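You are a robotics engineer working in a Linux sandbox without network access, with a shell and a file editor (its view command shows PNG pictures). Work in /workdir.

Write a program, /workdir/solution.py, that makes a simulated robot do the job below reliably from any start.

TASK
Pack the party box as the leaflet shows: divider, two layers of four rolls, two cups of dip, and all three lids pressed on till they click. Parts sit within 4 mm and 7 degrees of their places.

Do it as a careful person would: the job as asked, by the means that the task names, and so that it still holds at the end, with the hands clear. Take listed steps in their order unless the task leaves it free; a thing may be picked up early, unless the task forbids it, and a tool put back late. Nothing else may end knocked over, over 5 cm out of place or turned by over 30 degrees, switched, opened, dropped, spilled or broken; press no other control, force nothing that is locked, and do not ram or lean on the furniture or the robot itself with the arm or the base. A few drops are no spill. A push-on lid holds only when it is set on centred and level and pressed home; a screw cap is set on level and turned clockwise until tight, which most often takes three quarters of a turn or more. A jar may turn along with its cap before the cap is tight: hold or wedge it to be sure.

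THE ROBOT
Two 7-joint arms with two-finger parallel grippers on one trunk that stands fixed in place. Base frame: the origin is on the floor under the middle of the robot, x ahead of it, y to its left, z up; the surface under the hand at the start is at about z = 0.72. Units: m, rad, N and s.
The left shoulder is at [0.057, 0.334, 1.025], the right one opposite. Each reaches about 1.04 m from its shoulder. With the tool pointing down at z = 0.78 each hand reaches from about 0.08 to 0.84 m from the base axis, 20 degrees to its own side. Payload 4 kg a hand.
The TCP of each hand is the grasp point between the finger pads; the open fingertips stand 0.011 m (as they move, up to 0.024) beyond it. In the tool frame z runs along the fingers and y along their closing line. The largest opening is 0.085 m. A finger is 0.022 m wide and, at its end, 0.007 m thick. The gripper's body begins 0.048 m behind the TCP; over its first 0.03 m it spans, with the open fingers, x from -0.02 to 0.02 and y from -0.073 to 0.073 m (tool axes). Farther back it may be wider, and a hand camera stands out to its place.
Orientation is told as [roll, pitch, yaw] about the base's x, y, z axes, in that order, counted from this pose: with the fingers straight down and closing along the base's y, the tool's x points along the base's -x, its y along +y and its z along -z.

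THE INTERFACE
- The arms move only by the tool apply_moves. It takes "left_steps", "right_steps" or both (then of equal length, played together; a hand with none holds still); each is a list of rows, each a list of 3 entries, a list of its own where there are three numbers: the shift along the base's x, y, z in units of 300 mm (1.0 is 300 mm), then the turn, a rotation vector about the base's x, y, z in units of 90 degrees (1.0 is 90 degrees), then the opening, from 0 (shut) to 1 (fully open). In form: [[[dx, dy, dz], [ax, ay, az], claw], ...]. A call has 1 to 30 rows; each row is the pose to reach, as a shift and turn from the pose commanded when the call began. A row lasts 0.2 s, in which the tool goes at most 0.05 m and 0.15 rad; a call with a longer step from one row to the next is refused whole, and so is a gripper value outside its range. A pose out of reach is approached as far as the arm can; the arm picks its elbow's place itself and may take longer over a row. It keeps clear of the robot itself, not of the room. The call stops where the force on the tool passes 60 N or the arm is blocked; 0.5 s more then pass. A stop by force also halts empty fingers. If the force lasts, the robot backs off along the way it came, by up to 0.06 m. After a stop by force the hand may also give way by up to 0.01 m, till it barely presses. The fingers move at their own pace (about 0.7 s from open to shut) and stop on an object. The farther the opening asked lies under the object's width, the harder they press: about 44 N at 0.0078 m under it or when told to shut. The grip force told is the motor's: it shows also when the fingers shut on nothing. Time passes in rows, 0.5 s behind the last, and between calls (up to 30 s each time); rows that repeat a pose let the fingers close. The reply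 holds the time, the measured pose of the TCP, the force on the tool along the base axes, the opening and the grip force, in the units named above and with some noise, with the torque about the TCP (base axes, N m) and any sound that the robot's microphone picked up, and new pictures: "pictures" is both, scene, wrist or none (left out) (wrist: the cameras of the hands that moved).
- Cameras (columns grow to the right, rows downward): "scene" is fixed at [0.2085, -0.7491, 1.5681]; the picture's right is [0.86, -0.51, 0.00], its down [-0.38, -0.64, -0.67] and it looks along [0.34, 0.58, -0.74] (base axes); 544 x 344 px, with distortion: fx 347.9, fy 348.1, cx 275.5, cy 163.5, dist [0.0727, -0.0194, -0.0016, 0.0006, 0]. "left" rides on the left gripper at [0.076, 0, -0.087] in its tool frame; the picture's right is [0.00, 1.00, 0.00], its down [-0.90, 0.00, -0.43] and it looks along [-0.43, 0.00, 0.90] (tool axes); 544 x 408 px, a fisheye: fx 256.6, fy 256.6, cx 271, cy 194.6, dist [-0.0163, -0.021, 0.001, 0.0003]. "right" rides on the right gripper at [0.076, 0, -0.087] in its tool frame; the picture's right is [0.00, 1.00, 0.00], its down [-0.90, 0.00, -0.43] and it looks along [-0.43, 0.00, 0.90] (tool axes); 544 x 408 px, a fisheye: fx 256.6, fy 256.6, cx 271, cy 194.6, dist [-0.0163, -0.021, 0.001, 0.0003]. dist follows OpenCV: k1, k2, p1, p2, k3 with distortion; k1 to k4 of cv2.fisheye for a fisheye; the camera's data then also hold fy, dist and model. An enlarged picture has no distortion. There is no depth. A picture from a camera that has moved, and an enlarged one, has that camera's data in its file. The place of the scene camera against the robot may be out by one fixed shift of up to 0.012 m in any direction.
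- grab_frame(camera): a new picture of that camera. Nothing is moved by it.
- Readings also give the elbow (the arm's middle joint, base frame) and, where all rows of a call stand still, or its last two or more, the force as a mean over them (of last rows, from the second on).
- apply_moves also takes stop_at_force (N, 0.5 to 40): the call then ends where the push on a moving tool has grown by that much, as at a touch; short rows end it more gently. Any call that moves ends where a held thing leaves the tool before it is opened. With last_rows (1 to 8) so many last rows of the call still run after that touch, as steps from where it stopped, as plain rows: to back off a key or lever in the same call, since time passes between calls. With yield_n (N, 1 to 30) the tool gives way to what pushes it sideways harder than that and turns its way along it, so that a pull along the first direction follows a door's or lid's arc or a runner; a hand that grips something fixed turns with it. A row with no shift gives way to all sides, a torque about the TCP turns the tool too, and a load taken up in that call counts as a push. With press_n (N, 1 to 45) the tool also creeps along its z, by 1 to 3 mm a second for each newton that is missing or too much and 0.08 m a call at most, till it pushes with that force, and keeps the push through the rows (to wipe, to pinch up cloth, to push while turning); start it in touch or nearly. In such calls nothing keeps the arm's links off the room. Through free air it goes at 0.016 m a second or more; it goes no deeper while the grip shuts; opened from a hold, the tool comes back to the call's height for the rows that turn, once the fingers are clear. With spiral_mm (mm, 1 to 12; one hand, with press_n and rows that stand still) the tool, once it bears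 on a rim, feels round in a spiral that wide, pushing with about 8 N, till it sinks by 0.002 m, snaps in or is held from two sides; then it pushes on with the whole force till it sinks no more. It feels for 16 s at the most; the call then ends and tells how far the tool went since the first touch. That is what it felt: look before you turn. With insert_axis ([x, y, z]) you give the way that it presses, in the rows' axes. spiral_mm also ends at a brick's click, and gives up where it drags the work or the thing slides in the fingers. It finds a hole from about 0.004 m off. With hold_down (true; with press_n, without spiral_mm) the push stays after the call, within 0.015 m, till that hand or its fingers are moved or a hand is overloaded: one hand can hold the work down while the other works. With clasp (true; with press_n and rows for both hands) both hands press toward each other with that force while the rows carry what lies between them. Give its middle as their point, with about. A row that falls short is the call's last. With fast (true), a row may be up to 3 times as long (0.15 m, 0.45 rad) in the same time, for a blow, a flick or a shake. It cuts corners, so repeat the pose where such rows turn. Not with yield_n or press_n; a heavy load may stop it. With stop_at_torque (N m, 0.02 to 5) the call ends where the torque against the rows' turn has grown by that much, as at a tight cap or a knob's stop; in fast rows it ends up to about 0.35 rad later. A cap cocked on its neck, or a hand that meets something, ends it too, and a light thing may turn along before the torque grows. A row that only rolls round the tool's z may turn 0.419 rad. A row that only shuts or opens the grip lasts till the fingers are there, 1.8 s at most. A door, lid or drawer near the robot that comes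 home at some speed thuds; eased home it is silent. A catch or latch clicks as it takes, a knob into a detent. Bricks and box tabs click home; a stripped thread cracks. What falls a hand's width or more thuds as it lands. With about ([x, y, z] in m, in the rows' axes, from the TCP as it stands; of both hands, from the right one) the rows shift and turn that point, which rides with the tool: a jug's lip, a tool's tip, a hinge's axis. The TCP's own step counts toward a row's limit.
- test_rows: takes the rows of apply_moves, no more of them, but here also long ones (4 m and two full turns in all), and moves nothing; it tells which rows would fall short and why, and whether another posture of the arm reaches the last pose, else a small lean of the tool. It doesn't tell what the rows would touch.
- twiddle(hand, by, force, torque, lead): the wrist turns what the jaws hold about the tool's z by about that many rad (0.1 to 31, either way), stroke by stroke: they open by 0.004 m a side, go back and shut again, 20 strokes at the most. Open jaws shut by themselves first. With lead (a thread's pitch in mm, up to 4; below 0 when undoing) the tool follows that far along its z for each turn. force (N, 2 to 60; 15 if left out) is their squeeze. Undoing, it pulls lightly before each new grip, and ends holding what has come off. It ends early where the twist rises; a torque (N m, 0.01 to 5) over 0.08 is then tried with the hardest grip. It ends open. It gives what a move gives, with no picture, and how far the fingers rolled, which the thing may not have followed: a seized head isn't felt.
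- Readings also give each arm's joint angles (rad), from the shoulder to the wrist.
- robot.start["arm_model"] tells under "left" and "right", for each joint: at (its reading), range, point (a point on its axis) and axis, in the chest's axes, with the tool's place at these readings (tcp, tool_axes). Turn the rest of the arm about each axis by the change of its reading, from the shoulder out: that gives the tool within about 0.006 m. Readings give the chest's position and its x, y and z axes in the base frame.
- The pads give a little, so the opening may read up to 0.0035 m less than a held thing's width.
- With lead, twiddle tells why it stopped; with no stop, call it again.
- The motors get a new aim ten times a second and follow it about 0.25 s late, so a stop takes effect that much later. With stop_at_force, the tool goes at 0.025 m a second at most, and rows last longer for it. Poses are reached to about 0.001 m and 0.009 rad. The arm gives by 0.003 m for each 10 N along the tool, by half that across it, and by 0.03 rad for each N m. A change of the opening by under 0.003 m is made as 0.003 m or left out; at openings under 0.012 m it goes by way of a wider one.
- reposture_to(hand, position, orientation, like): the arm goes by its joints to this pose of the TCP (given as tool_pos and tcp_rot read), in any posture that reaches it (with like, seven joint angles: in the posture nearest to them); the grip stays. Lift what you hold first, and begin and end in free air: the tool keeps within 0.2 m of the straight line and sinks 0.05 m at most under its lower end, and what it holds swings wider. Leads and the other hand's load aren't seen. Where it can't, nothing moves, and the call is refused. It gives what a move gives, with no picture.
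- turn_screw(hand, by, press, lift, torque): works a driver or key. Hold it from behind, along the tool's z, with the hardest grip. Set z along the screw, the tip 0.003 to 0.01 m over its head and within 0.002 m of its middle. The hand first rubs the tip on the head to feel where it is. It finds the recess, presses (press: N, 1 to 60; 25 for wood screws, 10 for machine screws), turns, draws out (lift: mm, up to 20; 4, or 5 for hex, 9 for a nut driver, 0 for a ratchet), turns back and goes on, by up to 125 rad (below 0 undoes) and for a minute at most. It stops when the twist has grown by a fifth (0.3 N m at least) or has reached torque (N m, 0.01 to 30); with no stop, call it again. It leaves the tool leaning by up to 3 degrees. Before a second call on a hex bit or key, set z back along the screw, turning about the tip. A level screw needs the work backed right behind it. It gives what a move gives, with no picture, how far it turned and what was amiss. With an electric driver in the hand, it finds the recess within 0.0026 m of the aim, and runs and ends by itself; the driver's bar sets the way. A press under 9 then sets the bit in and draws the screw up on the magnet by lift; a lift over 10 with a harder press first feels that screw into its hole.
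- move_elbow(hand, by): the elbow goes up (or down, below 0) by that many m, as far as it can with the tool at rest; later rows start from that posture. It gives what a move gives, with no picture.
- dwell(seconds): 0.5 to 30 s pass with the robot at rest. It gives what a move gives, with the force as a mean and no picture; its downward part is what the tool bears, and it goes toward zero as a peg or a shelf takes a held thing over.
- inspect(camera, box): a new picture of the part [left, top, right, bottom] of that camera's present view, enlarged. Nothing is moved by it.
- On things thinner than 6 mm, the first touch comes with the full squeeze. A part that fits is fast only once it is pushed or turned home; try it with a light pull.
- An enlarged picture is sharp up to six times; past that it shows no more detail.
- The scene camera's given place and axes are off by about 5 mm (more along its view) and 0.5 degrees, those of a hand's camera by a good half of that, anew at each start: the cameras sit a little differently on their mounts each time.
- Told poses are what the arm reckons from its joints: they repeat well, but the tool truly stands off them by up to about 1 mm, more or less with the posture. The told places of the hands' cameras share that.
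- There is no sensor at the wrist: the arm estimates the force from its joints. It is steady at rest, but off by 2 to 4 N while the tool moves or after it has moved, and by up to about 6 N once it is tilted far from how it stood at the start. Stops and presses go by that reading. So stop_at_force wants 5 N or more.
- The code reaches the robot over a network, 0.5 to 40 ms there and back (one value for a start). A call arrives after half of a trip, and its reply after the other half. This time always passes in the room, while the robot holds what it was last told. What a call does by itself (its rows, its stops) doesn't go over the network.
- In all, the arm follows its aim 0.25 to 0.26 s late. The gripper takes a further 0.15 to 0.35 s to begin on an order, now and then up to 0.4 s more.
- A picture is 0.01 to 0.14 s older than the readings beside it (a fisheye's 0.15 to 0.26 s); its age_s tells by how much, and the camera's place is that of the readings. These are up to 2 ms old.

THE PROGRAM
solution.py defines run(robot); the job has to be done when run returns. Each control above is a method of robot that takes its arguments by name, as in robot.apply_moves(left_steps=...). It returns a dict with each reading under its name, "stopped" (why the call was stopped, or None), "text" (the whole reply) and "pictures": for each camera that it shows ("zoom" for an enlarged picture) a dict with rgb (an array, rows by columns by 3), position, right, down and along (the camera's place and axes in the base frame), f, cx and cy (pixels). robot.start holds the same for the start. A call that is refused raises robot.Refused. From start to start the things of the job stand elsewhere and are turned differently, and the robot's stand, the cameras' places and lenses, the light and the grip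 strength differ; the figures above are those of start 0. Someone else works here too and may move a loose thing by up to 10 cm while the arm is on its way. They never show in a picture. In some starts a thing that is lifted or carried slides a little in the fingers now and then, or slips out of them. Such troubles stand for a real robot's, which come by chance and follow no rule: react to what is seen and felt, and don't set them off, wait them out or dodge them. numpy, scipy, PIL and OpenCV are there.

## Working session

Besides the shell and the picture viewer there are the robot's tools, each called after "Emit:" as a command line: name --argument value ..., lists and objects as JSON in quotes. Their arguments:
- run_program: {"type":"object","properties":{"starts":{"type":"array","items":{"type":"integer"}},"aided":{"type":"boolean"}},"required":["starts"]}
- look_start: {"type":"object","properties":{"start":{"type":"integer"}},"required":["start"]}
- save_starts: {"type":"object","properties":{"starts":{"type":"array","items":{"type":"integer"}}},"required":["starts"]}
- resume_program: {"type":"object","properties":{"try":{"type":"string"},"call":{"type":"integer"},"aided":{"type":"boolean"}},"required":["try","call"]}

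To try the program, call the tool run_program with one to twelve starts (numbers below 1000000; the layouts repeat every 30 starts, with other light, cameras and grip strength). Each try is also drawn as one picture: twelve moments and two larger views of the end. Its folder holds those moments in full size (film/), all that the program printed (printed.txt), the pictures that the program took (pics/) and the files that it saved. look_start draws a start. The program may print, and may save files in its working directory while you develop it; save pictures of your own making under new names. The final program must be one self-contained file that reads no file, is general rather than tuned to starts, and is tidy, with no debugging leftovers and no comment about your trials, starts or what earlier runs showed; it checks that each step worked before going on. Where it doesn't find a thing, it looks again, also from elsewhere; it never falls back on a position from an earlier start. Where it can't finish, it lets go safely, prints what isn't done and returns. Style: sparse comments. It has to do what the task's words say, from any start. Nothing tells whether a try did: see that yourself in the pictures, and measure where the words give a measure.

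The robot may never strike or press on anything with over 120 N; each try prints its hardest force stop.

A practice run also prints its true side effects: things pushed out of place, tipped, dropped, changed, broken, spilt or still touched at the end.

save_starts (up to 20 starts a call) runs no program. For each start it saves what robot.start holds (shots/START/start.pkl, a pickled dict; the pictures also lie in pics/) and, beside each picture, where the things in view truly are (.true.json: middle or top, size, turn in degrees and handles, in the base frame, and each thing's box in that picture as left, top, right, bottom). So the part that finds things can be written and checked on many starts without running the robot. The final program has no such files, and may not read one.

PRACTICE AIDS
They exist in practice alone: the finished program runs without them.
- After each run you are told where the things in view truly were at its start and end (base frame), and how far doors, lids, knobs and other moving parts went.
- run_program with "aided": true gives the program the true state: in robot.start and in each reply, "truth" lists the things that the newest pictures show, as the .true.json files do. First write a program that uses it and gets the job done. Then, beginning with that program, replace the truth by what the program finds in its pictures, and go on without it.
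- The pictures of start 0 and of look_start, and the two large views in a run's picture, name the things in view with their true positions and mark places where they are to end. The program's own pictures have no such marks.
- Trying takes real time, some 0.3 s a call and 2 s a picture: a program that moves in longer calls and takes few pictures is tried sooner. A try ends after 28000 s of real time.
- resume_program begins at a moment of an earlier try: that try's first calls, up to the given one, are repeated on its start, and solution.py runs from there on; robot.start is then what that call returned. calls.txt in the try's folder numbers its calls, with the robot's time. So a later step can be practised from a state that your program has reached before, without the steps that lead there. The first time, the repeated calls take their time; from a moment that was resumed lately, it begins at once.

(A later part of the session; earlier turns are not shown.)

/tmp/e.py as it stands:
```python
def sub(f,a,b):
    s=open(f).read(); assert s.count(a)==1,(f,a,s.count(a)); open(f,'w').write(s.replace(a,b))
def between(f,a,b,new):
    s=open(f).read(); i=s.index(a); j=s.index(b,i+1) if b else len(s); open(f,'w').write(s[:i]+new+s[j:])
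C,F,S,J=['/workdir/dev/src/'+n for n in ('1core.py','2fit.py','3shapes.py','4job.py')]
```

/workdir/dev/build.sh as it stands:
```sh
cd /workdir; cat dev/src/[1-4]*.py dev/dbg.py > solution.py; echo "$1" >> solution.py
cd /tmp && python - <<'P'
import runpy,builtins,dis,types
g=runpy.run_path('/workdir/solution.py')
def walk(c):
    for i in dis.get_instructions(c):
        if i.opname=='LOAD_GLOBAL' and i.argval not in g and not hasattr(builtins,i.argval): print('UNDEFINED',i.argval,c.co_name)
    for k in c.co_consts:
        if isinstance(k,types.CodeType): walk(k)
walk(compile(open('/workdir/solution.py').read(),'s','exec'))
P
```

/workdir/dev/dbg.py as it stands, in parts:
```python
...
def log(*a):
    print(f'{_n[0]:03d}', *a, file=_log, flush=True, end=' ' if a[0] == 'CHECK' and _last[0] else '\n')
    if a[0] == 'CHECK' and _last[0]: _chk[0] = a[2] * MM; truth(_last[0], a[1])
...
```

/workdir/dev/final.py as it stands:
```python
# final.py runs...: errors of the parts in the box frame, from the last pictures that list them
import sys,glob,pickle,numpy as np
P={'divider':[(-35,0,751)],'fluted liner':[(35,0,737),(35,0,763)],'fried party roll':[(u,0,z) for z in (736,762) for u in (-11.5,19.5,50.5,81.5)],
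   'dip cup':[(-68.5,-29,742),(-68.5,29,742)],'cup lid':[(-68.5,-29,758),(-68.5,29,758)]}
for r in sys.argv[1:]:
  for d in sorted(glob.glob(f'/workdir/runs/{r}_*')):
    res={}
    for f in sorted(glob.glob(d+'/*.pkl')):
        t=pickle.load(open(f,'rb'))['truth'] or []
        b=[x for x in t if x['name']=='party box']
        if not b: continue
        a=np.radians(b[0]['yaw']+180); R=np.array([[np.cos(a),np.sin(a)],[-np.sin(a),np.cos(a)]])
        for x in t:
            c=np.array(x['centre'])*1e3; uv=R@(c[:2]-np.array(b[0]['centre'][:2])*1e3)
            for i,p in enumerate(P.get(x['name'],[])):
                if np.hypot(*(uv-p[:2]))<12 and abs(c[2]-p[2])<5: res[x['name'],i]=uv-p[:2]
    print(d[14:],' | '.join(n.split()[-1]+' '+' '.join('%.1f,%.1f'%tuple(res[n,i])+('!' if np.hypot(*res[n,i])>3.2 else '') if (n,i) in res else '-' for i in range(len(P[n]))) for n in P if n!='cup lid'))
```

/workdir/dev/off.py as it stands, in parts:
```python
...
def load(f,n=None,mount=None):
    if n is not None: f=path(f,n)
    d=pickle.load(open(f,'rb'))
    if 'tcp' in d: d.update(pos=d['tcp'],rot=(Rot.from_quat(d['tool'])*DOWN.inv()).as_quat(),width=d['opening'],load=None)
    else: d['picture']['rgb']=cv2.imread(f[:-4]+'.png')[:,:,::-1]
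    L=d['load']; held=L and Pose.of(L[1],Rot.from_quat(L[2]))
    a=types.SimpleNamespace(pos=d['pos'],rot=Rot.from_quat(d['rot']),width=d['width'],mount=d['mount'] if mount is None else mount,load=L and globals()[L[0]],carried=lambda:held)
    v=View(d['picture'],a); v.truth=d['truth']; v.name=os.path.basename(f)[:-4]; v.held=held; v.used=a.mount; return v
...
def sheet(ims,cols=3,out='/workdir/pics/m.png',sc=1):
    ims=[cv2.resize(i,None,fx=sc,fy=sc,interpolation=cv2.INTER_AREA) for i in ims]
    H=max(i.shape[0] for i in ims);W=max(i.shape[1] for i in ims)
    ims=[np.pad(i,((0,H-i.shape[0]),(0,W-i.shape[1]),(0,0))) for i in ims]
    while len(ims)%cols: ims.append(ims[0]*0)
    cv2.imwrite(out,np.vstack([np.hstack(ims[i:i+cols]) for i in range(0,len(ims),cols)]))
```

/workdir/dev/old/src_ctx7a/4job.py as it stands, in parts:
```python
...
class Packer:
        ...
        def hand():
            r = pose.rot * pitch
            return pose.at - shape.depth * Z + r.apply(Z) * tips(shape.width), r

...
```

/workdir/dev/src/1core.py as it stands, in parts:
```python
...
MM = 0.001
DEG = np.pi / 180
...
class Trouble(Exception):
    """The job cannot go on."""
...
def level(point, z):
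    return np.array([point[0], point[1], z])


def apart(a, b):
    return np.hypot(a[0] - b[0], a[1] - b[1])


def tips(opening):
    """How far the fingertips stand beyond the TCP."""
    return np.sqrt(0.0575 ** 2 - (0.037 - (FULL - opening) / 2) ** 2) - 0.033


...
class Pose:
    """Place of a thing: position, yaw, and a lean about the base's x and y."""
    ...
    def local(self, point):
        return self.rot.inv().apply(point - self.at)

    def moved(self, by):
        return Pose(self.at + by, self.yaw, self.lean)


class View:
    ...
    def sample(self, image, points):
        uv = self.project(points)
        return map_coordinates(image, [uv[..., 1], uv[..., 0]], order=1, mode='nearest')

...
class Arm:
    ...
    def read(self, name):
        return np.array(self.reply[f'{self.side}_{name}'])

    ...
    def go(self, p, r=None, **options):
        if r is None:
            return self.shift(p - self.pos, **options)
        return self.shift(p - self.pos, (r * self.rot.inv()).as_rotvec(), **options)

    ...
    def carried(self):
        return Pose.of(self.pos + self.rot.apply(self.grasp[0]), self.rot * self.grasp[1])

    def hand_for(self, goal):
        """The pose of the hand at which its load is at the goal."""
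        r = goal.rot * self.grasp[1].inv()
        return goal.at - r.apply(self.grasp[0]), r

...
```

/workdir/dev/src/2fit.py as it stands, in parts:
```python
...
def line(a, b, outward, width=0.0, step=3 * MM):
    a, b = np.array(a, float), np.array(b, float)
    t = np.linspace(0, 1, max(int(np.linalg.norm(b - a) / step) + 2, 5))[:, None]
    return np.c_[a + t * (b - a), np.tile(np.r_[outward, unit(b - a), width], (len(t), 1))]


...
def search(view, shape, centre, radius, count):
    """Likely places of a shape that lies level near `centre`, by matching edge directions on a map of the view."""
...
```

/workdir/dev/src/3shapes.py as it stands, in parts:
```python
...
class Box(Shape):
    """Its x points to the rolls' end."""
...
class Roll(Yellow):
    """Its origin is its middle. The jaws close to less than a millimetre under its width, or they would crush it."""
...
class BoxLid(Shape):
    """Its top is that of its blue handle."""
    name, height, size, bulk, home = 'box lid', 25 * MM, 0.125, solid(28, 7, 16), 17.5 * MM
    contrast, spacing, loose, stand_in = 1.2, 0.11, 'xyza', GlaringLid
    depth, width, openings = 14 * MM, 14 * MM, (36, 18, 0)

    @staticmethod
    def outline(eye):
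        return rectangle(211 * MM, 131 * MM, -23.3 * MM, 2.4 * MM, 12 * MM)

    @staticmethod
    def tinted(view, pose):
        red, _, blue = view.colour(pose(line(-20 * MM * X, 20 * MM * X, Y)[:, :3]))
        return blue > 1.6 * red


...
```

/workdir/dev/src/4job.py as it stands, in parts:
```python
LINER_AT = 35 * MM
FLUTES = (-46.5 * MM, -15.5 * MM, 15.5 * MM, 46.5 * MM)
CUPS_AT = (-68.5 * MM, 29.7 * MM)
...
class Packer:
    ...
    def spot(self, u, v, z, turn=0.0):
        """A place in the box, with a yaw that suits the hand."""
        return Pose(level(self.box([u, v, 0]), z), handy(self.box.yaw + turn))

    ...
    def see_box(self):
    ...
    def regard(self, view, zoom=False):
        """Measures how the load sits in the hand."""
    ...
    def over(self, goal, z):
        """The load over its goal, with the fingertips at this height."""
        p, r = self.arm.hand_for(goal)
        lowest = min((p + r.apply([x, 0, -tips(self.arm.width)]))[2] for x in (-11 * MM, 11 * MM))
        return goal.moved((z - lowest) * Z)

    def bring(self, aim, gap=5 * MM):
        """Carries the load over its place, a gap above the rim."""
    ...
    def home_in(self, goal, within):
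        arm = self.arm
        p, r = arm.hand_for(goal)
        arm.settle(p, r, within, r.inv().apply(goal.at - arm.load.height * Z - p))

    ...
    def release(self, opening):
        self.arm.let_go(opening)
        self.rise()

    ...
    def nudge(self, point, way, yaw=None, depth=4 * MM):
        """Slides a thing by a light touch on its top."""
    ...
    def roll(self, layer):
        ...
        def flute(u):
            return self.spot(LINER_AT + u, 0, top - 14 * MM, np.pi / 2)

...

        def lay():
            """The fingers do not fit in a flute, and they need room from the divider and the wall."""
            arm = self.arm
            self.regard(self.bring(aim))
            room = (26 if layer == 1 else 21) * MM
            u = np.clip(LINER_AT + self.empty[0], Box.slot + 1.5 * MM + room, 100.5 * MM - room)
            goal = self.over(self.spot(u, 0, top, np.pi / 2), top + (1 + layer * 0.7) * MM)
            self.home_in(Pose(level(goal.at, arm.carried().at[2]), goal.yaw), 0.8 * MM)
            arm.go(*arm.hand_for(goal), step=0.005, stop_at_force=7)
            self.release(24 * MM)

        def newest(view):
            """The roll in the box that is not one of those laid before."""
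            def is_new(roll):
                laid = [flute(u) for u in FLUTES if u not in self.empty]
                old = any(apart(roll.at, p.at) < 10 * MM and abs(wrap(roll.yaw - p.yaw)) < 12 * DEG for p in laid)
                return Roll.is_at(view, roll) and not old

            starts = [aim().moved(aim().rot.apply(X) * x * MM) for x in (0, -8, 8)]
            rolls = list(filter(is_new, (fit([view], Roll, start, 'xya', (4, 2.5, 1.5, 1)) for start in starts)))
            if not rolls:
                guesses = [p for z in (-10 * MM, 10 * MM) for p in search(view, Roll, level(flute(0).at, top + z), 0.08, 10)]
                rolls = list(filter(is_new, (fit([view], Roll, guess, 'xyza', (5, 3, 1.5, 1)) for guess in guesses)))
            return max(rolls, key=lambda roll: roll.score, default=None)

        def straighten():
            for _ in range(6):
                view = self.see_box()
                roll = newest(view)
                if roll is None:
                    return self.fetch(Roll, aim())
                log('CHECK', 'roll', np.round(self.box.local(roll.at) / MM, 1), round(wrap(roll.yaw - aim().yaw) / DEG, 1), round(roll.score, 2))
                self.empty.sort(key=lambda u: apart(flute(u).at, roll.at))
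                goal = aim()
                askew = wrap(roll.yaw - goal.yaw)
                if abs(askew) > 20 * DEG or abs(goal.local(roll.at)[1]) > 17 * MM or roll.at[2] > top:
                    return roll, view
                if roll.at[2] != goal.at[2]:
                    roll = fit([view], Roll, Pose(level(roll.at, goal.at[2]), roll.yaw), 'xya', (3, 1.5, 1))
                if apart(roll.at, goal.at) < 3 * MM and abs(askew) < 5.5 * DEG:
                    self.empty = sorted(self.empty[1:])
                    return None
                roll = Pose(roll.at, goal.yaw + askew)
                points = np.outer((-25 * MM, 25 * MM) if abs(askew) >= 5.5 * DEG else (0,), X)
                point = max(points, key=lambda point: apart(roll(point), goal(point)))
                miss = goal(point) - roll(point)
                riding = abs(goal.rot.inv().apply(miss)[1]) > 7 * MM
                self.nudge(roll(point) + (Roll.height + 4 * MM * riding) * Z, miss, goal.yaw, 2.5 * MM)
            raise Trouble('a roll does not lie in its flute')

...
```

View /workdir/pics/m.png

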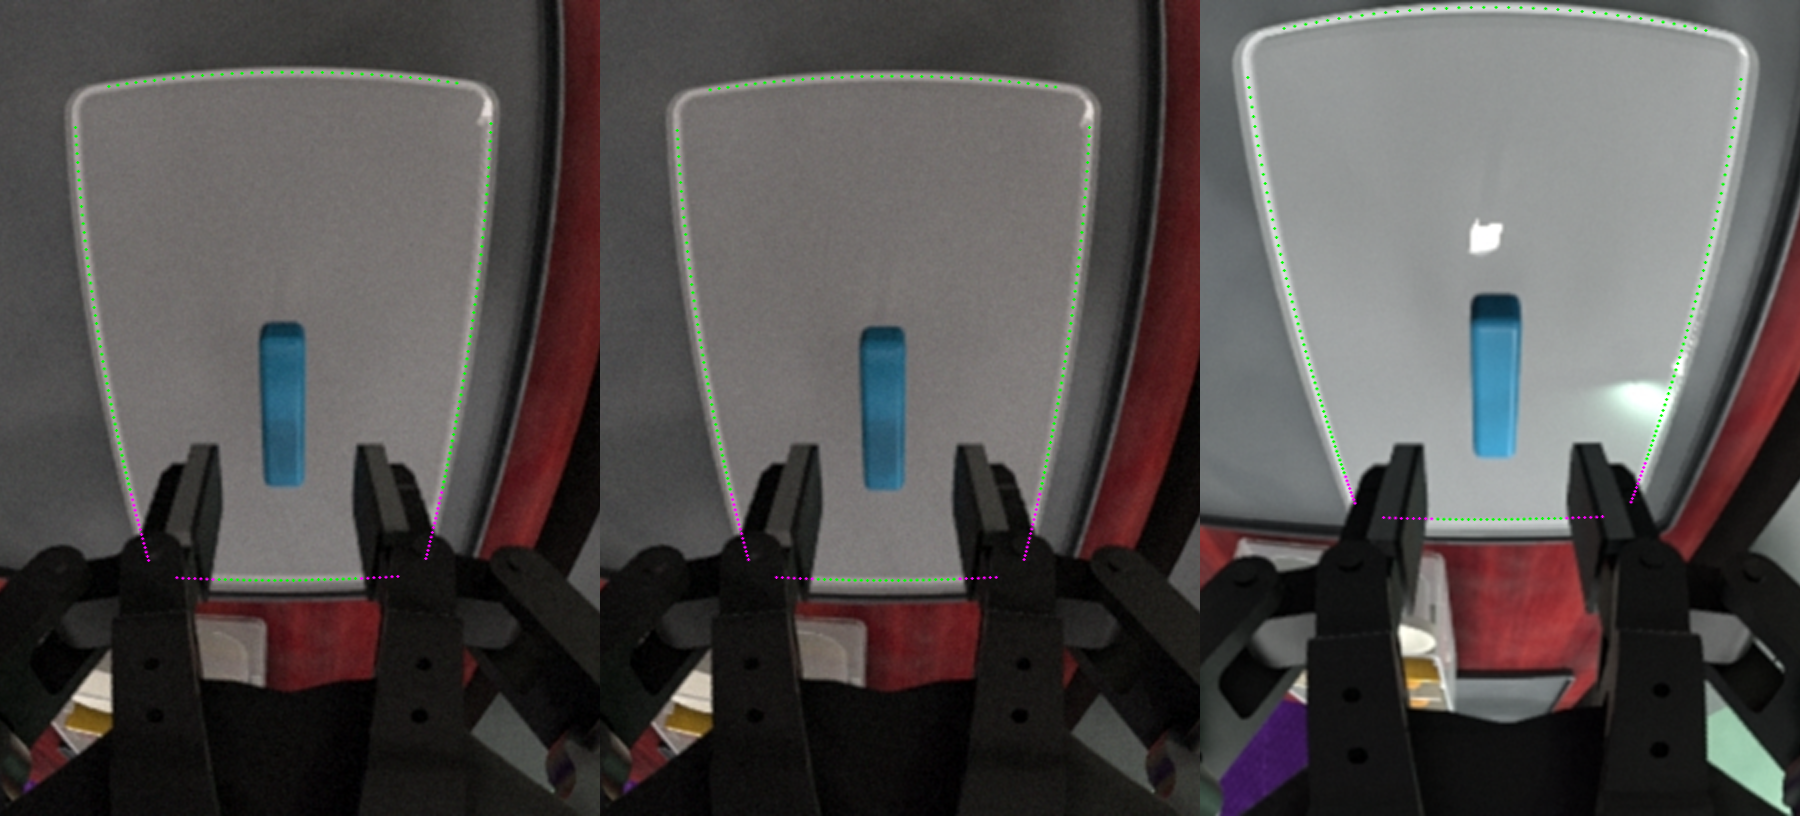

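```bash
cd /workdir; cat > /tmp/ed.py <<'E'
exec(open('/tmp/e.py').read())
sub(S,"contrast, spacing, loose, stand_in = 1.2, 0.11, 'xyza', GlaringLid","contrast, slack, spacing = 1.2, 0.5, 0.11\n    loose, stand_in = 'xyza', GlaringLid")
sub(J,"FLUTES = (-46.5 * MM, -15.5 * MM, 15.5 * MM, 46.5 * MM)","FLUTES = (-15.5 * MM, 15.5 * MM, -46.5 * MM, 46.5 * MM)")
between(J,'        def lay():','        def newest','''        def lay():
            """The fingers do not fit in a flute. Over the outer ones they lean away from the divider or wall."""
            arm = self.arm
            self.regard(self.bring(aim))
            outer = np.trunc(self.empty[0] / (30 * MM))
            goal = self.over(flute(self.empty[0] - outer * 2 * MM), top + (1 + layer * 0.7) * MM)
            goal = Pose(goal.at, goal.yaw, -outer * 10 * DEG * self.box.rot.apply(Y))
            above = goal.moved((arm.carried().at[2] - goal.at[2]) * Z)
            if outer:
                arm.go(*arm.hand_for(above))
            self.home_in(above, 0.8 * MM)
            arm.go(*arm.hand_for(goal), step=0.005, stop_at_force=7)
            log('  lay', np.round(self.box.local(arm.carried().at) / MM, 1), np.round(self.box.rot.inv().apply(arm.carried().lean)[:2] / DEG, 1))
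            self.release(24 * MM)

''')
sub(J,'''            for _ in range(6):
                view = self.see_box()
                roll = newest(view)''','''            for within in np.array([2.7, 2.7, 3, 3, 3.5, 3.5, 3.8]) * MM:
                view = self.see_box()
                roll = newest(view)''')
sub(J,'''                if apart(roll.at, goal.at) < 3 * MM and abs(askew) < 5.5 * DEG:
                    self.empty = sorted(self.empty[1:])
                    return None
''','''                if apart(roll.at, goal.at) < within and abs(askew) < 5.5 * DEG:
                    self.empty = sorted(self.empty[1:], key=abs)
                    return None
''')
between(J,'                miss = goal(point) - roll(point)',"            raise Trouble('a roll does",'''                along, across, _ = point - goal.local(roll(point))
                riding = abs(across) > 7 * MM
                # Pushed across, it tips over onto its next flat side or else rocks back.
                across += 3.5 * MM * np.sign(across) * (abs(across) > 2.6 * MM)
                self.nudge(roll(point) + (Roll.height + 4 * MM * riding) * Z, goal.rot.apply([along, across, 0]), goal.yaw, 2.5 * MM)
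''')
E
python /tmp/ed.py; grep -n "def home_in" -A5 dev/src/4job.py; bash dev/build.sh "SKIP=('cup','box lid')"
```

```text
281:    def home_in(self, goal, within):
282-        arm = self.arm
283-        p, r = arm.hand_for(goal)
284-        arm.settle(p, r, within, r.inv().apply(goal.at - arm.load.height * Z - p))
285-
286-    def lower(self, goal, within=2.5 * MM):
```

Emit:
run_program --starts '[12,25,26]' --aided true

```text
start 12: the program ran to its end; ended at 531 s after 399 calls; force stops 0; side effects: none; picture: runs/049_start12/film.png
truly, at the start (base frame, m): party box middle [0.383, -0.193, 0.751], turned -94.0 degrees; divider middle [0.305, -0.587, 0.751], turned -90.0 degrees; fluted liner middle [0.468, -0.395, 0.737], turned -90.0 degrees; fried party roll middle [0.463, 0.232, 0.734], turned 0.0 degrees; fried party roll middle [0.463, 0.177, 0.734], turned 0.0 degrees; fried party roll middle [0.463, 0.122, 0.734], turned 0.0 degrees; fried party roll middle [0.463, 0.067, 0.734], turned 0.0 degrees; fluted liner middle [0.468, -0.545, 0.737], turned -90.0 degrees; fried party roll middle [0.356, 0.232, 0.734], turned 0.0 degrees; fried party roll middle [0.356, 0.177, 0.734], turned 0.0 degrees; fried party roll middle [0.356, 0.122, 0.734], turned 0.0 degrees; fried party roll middle [0.356, 0.067, 0.734], turned 0.0 degrees; dip cup middle [0.264, 0.227, 0.742], turned -90.0 degrees; dip cup middle [0.264, 0.154, 0.742], turned -90.0 degrees; cup lid middle [0.264, 0.081, 0.728], turned -90.0 degrees; cup lid middle [0.264, 0.008, 0.728], turned -90.0 degrees
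truly, at the end (base frame, m): party box middle [0.383, -0.193, 0.751], turned -94.0 degrees; divider middle [0.381, -0.228, 0.751], turned -94.0 degrees; fluted liner middle [0.387, -0.158, 0.763], turned -94.0 degrees; fried party roll middle [0.382, -0.203, 0.762], turned -4.0 degrees; fried party roll middle [0.386, -0.141, 0.762], turned -5.0 degrees; fried party roll middle [0.381, -0.204, 0.736], turned -5.0 degrees; fried party roll middle [0.387, -0.143, 0.736], turned -5.0 degrees; fluted liner middle [0.388, -0.159, 0.737], turned -94.0 degrees; fried party roll middle [0.39, -0.113, 0.762], turned -5.0 degrees; fried party roll middle [0.383, -0.172, 0.762], turned -5.0 degrees; fried party roll middle [0.389, -0.114, 0.736], turned -4.0 degrees; fried party roll middle [0.384, -0.173, 0.736], turned -4.0 degrees; dip cup middle [0.264, 0.227, 0.742], turned -90.0 degrees; dip cup middle [0.264, 0.154, 0.742], turned -90.0 degrees; cup lid middle [0.264, 0.081, 0.728], turned -90.0 degrees; cup lid middle [0.264, 0.008, 0.728], turned -90.0 degrees
The box is packed and all three lids clicked.

start 25: the program ran to its end; ended at 506 s after 373 calls; force stops 0; side effects: none; picture: runs/049_start25/film.png
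truly, at the start (base frame, m): party box middle [0.518, -0.088, 0.751], turned -81.0 degrees; divider middle [0.455, -0.487, 0.751], turned -90.0 degrees; fluted liner middle [0.618, -0.295, 0.737], turned -90.0 degrees; fried party roll middle [0.617, 0.325, 0.734], turned 0.0 degrees; fried party roll middle [0.617, 0.27, 0.734], turned 0.0 degrees; fried party roll middle [0.617, 0.215, 0.734], turned 0.0 degrees; fried party roll middle [0.617, 0.16, 0.734], turned 0.0 degrees; fluted liner middle [0.618, -0.445, 0.737], turned -90.0 degrees; fried party roll middle [0.51, 0.325, 0.734], turned 0.0 degrees; fried party roll middle [0.51, 0.27, 0.734], turned 0.0 degrees; fried party roll middle [0.51, 0.215, 0.734], turned 0.0 degrees; fried party roll middle [0.51, 0.16, 0.734], turned 0.0 degrees; dip cup middle [0.418, 0.319, 0.742], turned -90.0 degrees; dip cup middle [0.418, 0.246, 0.742], turned -90.0 degrees; cup lid middle [0.418, 0.173, 0.728], turned -90.0 degrees; cup lid middle [0.418, 0.1, 0.728], turned -90.0 degrees
truly, at the end (base frame, m): party box middle [0.519, -0.089, 0.751], turned -81.0 degrees; divider middle [0.525, -0.123, 0.751], turned -81.0 degrees; fluted liner middle [0.514, -0.055, 0.737], turned -81.0 degrees; fried party roll middle [0.52, -0.1, 0.762], turned 9.0 degrees; fried party roll middle [0.511, -0.038, 0.762], turned 10.0 degrees; fluted liner middle [0.516, -0.053, 0.763], turned -81.0 degrees; fried party roll middle [0.506, -0.008, 0.762], turned 9.0 degrees; fried party roll middle [0.516, -0.069, 0.762], turned 10.0 degrees; dip cup middle [0.418, 0.319, 0.742], turned -90.0 degrees; dip cup middle [0.418, 0.246, 0.742], turned -90.0 degrees; cup lid middle [0.418, 0.173, 0.728], turned -90.0 degrees; cup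 lid middle [0.418, 0.1, 0.728], turned -90.0 degrees; party box lid middle [0.455, -0.337, 0.737], turned -90.0 degrees
The box is packed and all three lids clicked.

start 26: the program ran to its end; ended at 490 s after 369 calls; force stops 0; side effects: none; picture: runs/049_start26/film.png
truly, at the start (base frame, m): party box middle [0.535, -0.28, 0.751], turned -90.0 degrees; divider middle [0.455, -0.687, 0.751], turned -90.0 degrees; fluted liner middle [0.618, -0.495, 0.737], turned -90.0 degrees; fried party roll middle [0.617, 0.125, 0.734], turned 0.0 degrees; fried party roll middle [0.617, 0.07, 0.734], turned 0.0 degrees; fried party roll middle [0.617, 0.015, 0.734], turned 0.0 degrees; fried party roll middle [0.617, -0.04, 0.734], turned 0.0 degrees; fluted liner middle [0.618, -0.645, 0.737], turned -90.0 degrees; fried party roll middle [0.51, 0.125, 0.734], turned 0.0 degrees; fried party roll middle [0.51, 0.07, 0.734], turned 0.0 degrees; fried party roll middle [0.51, 0.015, 0.734], turned 0.0 degrees; fried party roll middle [0.51, -0.04, 0.734], turned 0.0 degrees; dip cup middle [0.418, 0.119, 0.742], turned -90.0 degrees; dip cup middle [0.418, 0.046, 0.742], turned -90.0 degrees; cup lid middle [0.418, -0.027, 0.728], turned -90.0 degrees; cup lid middle [0.418, -0.1, 0.728], turned -90.0 degrees
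truly, at the end (base frame, m): party box middle [0.536, -0.28, 0.751], turned -90.0 degrees; divider middle [0.536, -0.315, 0.751], turned -90.0 degrees; fluted liner middle [0.538, -0.246, 0.763], turned -90.0 degrees; fried party roll middle [0.535, -0.294, 0.762], turned 1.0 degrees; fried party roll middle [0.536, -0.231, 0.762], turned 0.0 degrees; fried party roll middle [0.536, -0.291, 0.736], turned 0.0 degrees; fried party roll middle [0.537, -0.23, 0.736], turned 0.0 degrees; fluted liner middle [0.536, -0.246, 0.737], turned -90.0 degrees; fried party roll middle [0.536, -0.201, 0.762], turned 0.0 degrees; fried party roll middle [0.536, -0.261, 0.762], turned -2.0 degrees; fried party roll middle [0.537, -0.202, 0.736], turned 0.0 degrees; fried party roll middle [0.534, -0.261, 0.736], turned 2.0 degrees; dip cup middle [0.418, 0.119, 0.742], turned -90.0 degrees; dip cup middle [0.418, 0.046, 0.742], turned -90.0 degrees; cup lid middle [0.418, -0.027, 0.728], turned -90.0 degrees; cup lid middle [0.418, -0.1, 0.728], turned -90.0 degrees
The box is packed and all three lids clicked.
```

```bash
cd /workdir; python dev/final.py 049; for s in 12 25 26; do grep -h " lay \|CHECK roll\|nudge\|STOP.*roll\|SLIP\|HEARD" runs/049_start$s/log.txt | sed 's/ true.*//; s/  */ /g' | cut -c5-70 | paste -sd' ' | sed 's/ lay/\nlay/g'; done
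```

```text
049_start12 divider -0.1,-0.4 | liner -0.7,-2.6 0.2,-1.5 | roll 0.4,1.2 0.5,0.4 -0.3,-0.5 -2.3,-0.5 1.5,0.3 1.4,1.5 1.6,0.6 -1.2,-1.4 | cup - -
049_start25 divider 0.5,-0.6 | liner -0.6,-0.4 1.0,-2.7 | roll 1.5,0.6 1.7,-0.3 0.1,0.1 1.5,0.0 0.5,0.7 0.7,-0.2 1.1,-0.1 0.5,0.2 | cup - -
049_start26 divider 0.0,-0.0 | liner -1.0,0.0 -1.0,-2.0 | roll 0.5,-0.0 -0.5,2.0 -0.5,-1.0 -3.5,-1.0! -2.5,1.0 -0.5,0.0 -1.5,0.0 -2.5,0.0 | cup - -
lay [ 19.3 0.2 -21.5] [-0.1 0.1] CHECK roll [ 23.2 4. -46. ] -0.4 1.0 nudge [-7.2 -4. ] touch -1.7 False [0. 1.6 1.6] CHECK roll [ 21.4 1.4 -46. ] -0.1 1.0
lay [ 50.3 -0.5 -21.3] [-0.3 0. ] CHECK roll [ 50.7 0.7 -46. ] -0.9 1.0
lay [79. -0.7 -1.1] [-0.1 -9.9] CHECK roll [ 80.2 0.8 -46. ] -0.2 1.0
lay [ -9.6 -0.2 -21.1] [0. 9.9] CHECK roll [-10.2 2. -46. ] -0.6 0.96
lay [19.2 -0.1 5.7] [-0.2 -0. ] CHECK roll [ 21. 3.3 -20. ] -1.4 1.0 nudge [-1.5 -3.3] touch -1.6 False [ 0.3 0.3 -0.8] CHECK roll [ 19.8 0.8 -20. ] -1.4 1.0
lay [50.7 -0.5 4.9] [-0.3 -0.1] CHECK roll [ 50.6 -0.2 -20. ] -0.9 1.0
lay [79.2 0.5 4.9] [ 0.1 -9.9] CHECK roll [ 78.8 -1.8 -20. ] -0.4 1.0 nudge [6.2 1.8] touch -1.7 False [0.4 0.4 2.6] CHECK roll [ 81.3 -0.4 -20. ] -0.4 1.0
lay [-9.9 -0.5 4.8] [-0.1 10.2] CHECK roll [ -9.6 1.2 -20. ] -0.1 1.0
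lay [ 19.9 0.3 -22.3] [0. 0.] CHECK roll [ 16.8 0.6 -46. ] 0.1 1.0 nudge [ 6.2 -0.6] touch -1.4 False [-0.9 1.2 5.4] CHECK roll [ 20.8 0.5 -46. ] 0.0 1.0
lay [ 50.3 -0. -21.8] [ 0.1 -0.1] CHECK roll [ 50.5 0.8 -46. ] 0.1 0.98
lay [79.4 0.4 -1.5] [ 0.1 -9.9] CHECK roll [ 82.6 1.2 -46. ] -0.2 1.0
lay [ -9.9 0.7 -23.7] [-0.3 10.1] CHECK roll [ -9.8 1.7 -46. ] 0.0 0.93 SLIP liner [ 0.6188 -0.4456 0.7991] False
lay [19.4 0.2 5.3] [0. 0.2] CHECK roll [ 16.6 2.6 -20. ] 1.0 1.0 nudge [ 6.4 -2.6] touch -1.8 False [ 0.1 -3.1 1.1] CHECK roll [ 19.6 0.6 -20. ] 1.4 1.0
lay [50.8 -0.3 4.8] [0.2 0. ] CHECK roll [ 52.9 1.4 -20. ] 0.1 1.0 nudge [-2.4 -1.4] touch -1.9 False [ 1. -2.7 -0.5] CHECK roll [ 51.3 0.4 -20. ] 0.2 1.0
lay [80.1 -0.4 5.5] [-0. -9.8] CHECK roll [ 82. 1. -20.] -0.2 1.0
lay [-9.3 0.4 4.8] [0.1 9.8] CHECK roll [-11.2 1.8 -20. ] -0.2 1.0
lay [ 19.9 0.2 -22.3] [-0.1 0. ] CHECK roll [ 19.8 2.3 -46. ] 1.4 1.0
lay [ 50.6 -1.2 -21.8] [ 0.1 -0. ] CHECK roll [ 51.1 -0.4 -46. ] 0.3 1.0
lay [79. 0.6 -0.9] [ 0.2 -9.8] CHECK roll [ 79.2 -0.6 -46. ] -0.1 1.0
lay [ -9.3 0.3 -21.1] [-0.2 9.9] CHECK roll [ -9.7 0.8 -46. ] -0.0 1.0
lay [20.1 -0.6 5.7] [-0.1 -0.3] CHECK roll [ 21.5 2.6 -20. ] -1.9 1.0 nudge [-2. -2.6] touch -2.3 False [ 0.4 -0.6 1.4] CHECK roll [ 19.7 1. -20. ] -1.6 1.0
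lay [50.5 -0.6 5.1] [0.2 0.2] CHECK roll [ 49.9 0.7 -20. ] -0.4 1.0
lay [79. 0.2 5.1] [ -0.2 -10.1] CHECK roll [ 80. 0.6 -20. ] -0.2 1.0
lay [-8.6 0.1 4.5] [ 0. 10.2] CHECK roll [-13.3 1.2 -20. ] 1.3 1.0
```

```bash
cd /workdir; grep -B3 -A3 "lay \[79\. " runs/049_start12/log.txt | cut -c1-260 | head -12; cat > /tmp/a.py <<'E'
exec(open('/workdir/dev/off.py').read())
v=load(glob.glob('/workdir/runs/048_start7/112r*.pkl')[0]); print(v.opening,tips(v.opening))
ims=[]
for x in (-11,-6):
    ys=np.arange(-50,50,0.125); zs=np.arange(50,-10,-0.125)
    g=np.stack(np.broadcast_arrays(x,ys[None,:],zs[:,None]),-1)*MM-tips(v.opening)*Z
    im=np.stack([v.sample(v.rgb[...,i],v.hand(g.reshape(-1,3))).reshape(g.shape[:2]) for i in (2,1,0)],-1)
    im=(255*(im/255)**0.55).astype(np.uint8).copy()
    for y in range(-45,50,5): cv2.line(im,(int((y+50)*8),0),(int((y+50)*8),480),(0,255,0) if y%10==0 else (0,140,0),1); cv2.putText(im,str(y),(int((y+50)*8)+2,470),0,.4,(0,0,255))
    for z in range(-5,50,5): cv2.line(im,(0,int((50-z)*8)),(800,int((50-z)*8)),(0,255,0) if z%10==0 else (0,140,0),1); cv2.putText(im,str(z),(2,int((50-z)*8)-2),0,.4,(0,0,255))
    ims.append(im)
sheet(ims,2)
E
python /tmp/a.py
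```

```text
039 grip 0.0195 0.4
040   box [-0.82  0.64] -0.06 0.92
040 STOP stopped in row 5 (right hand): the force on the tool changed by as much as was asked; the commanded pose now l
040   lay [79.  -0.7 -1.1] [-0.1 -9.9]
041 CHECK roll [ 80.2   0.8 -46. ] -0.2 1.0 true (79 -0 -46 a-0 t0)
041 == roll 4 of layer 1 287.3
043   top 1.2
0.014 0.024484149989366634
```

View /workdir/pics/m.png

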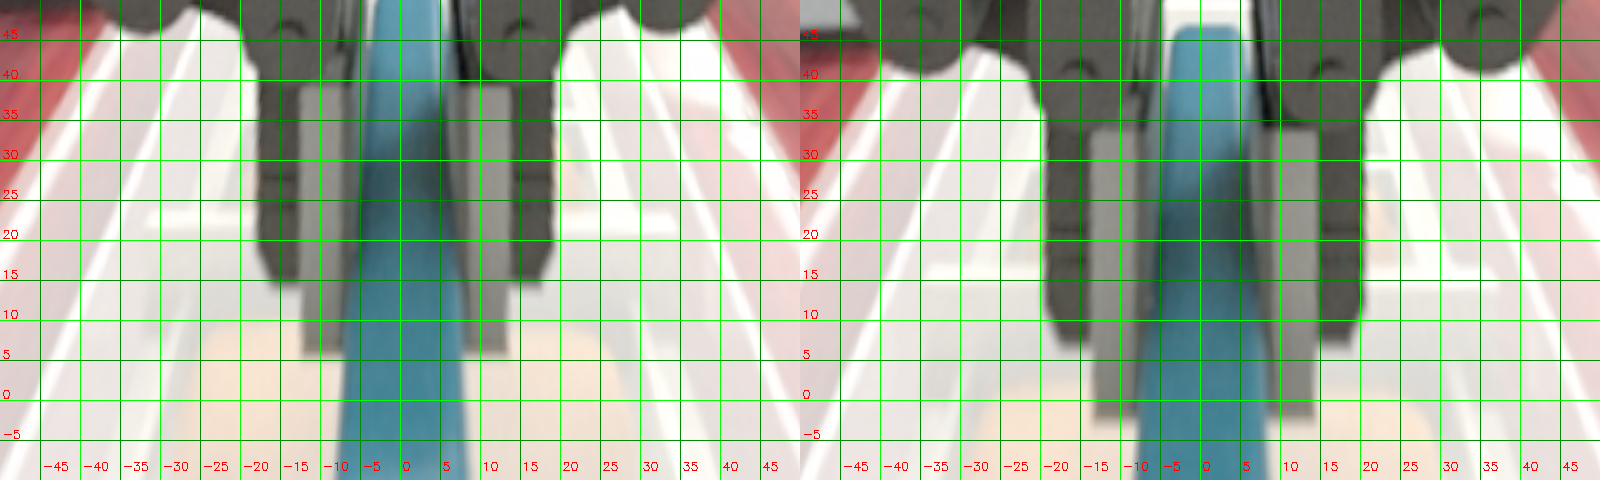

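```bash
cd /workdir; cat > /tmp/a.py <<'E'
import glob,re,numpy as np
for d in sorted(glob.glob('/workdir/runs/04[589]_*')):
    out=[];seen=False;held='';pitch=''
    for l in open(d+'/log.txt'):
        if ' == ' in l: seen=False; held=''
        if 'near roll' in l: pitch=l.split()[-1]
        if 'held roll' in l: held='h'+re.search(r'\[\s*(\S+)',l)[1]
        if 'CHECK roll' in l and not seen:
            seen=True; m=re.search(r'\[\s*(\S+)\s+(\S+)\s+(\S+?)\s*\]',l); u,v,z=map(float,m.groups())
            t=[x for x in re.findall(r'\((\S+) (\S+) (\S+) a',l) if abs(float(x[2])-z)<5]
            side=glob.glob(d+f'/{l[:3]}*.png')[0].split('/')[-1][3]
            out.append(f"{side}{v:.1f}({t[0][1] if t else '?'})p{pitch}{held}")
    print(d[14:],*out)
E
python /tmp/a.py
```

```text
045_start14 r0.2(0)p0 r0.3(0)p0 r0.6(1)p0 r0.6(0)p0 r2.2(2)p0 r-1.6(-2)p2 l-0.4(-0)p8 l-1.6(-2)p4
045_start3 r0.1(-1)p0 r-0.7(-1)p0 r-0.3(-1)p0 r0.2(0)p0 r2.0(1)p0 r0.4(0)p0 r0.4(0)p0 l-1.1(-1)p0h-0.1
045_start5 r0.9(1)p0 r0.5(0)p0 r0.6(1)p0 r0.9(2)p0 r3.7(4)p0 r0.2(0)p0 r0.6(1)p0h-1.6 r0.9(1)p0
045_start7 r2.2(2)p0 l-0.1(-1)p0h-0.4 l1.0(-0)p0h-0.4 l-0.9(-2)p0 l3.8(4)p0 l-0.4(-1)p0h-1. l0.2(-0)p0 l0.1(-1)p0
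048_start102 r-0.1(0)p0 r-0.5(-1)p0 r-1.3(-1)p0 r-1.0(-0)p0 r3.2(3)p0 r0.3(0)p0 r0.5(1)p0 r-0.7(-0)p0
048_start12 r3.3(3)p0h-1.8 r1.3(0)p0h-1.9 r1.4(1)p0 r0.9(1)p0h-1.6 r1.8(1)p0h-2. r1.6(0)p0h-1.9 r0.8(-1)p0 r0.9(1)p0
048_start123 r0.6(-0)p0h-1.5 r1.5(1)p0 r0.5(0)p0 r-0.4(-1)p0 r4.4(4)p0 r1.3(1)p0 r0.7(0)p0 l1.8(2)p0h-1.4
048_start19 r0.9(-0)p0 r0.1(-1)p0 r0.6(-1)p0 r-1.5(-2)p0 r1.9(1)p0 r0.2(-1)p0 r-0.0(-1)p0 r0.6(0)p0
048_start22 r0.8(1)p0 r-0.1(-1)p0 r0.0(0)p0 r0.2(0)p0 r1.9(2)p0 r-1.8(-3)p2 l-1.6(-2)p4 l-0.3(-0)p0
048_start7 r-1.4(-2)p0 l-0.1(-1)p0 l0.2(-0)p0 l-0.6(-1)p0 l1.0(1)p0 l-0.8(-2)p0 l0.2(-0)p0 l-2.0(-3)p0h-0.8
049_start12 r4.0(4)p0 r0.7(-1)p0 r0.8(-0)p0 r2.0(1)p0h-1.8 r3.3(2)p0h-1.5 r-0.2(-1)p0 r-1.8(-3)p0 r1.2(0)p0h-1.7
049_start25 r0.6(0)p0 l0.8(0)p0 l1.2(0)p0 l1.7(1)p0 l2.6(1)p0 l1.4(1)p0h-1.6 l1.0(0)p0 l1.8(1)p0h-1.9
049_start26 r2.3(2)p0 r-0.4(-1)p0 r-0.6(-1)p0 r0.8(-0)p0 r2.6(2)p0 r0.7(0)p0 r0.6(0)p0 r1.2(1)p2
```

```bash
cd /workdir; cat > /tmp/ed.py <<'E'
exec(open('/tmp/e.py').read())
between(J,'        def lay():','        def newest','''        def lay():
            """The fingers do not fit in a flute, and they need room from the divider and the wall."""
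            arm = self.arm
            self.regard(self.bring(aim))
            room = (26 if layer == 1 else 19.5) * MM
            u = np.clip(LINER_AT + self.empty[0], Box.slot + 1.5 * MM + room, 100.5 * MM - room)
            rebound = layer * MM * (len(self.empty) == len(FLUTES))
            goal = self.over(self.spot(u, -rebound, top, np.pi / 2), top + (1 + layer * 0.7) * MM)
            self.home_in(Pose(level(goal.at, arm.carried().at[2]), goal.yaw), 0.8 * MM)
            arm.go(*arm.hand_for(goal), step=0.005, stop_at_force=7)
            log('  lay', np.round(self.box.local(arm.carried().at) / MM, 1))
            self.release(24 * MM)

''')
sub(J,"# Pushed across, it tips over onto its next flat side or else rocks back.","# Pushed across, it rolls and so lags behind the finger.")
E
python /tmp/ed.py; python - <<'E'
import json,glob
ys=[]
for s in range(30):
    for f in glob.glob(f'/workdir/shots/{s}/pics/*.true.json'):
        t=json.load(open(f)); t=t if isinstance(t,list) else t.get('things',t)
        b=[x for x in t if x['name']=='party box']
        if b: ys.append(round(b[0]['yaw'])); break
print(ys)
E
bash dev/build.sh ""
```

```text
[-84, -90, -90, -90, -94, -85, -91, -86, -88, -87, -93, -85, -94, -92, -93, -90, -94, -87, -90, -90, -90, -90, -97, -88, -90, -81, -90, -90, -90, -93]
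```

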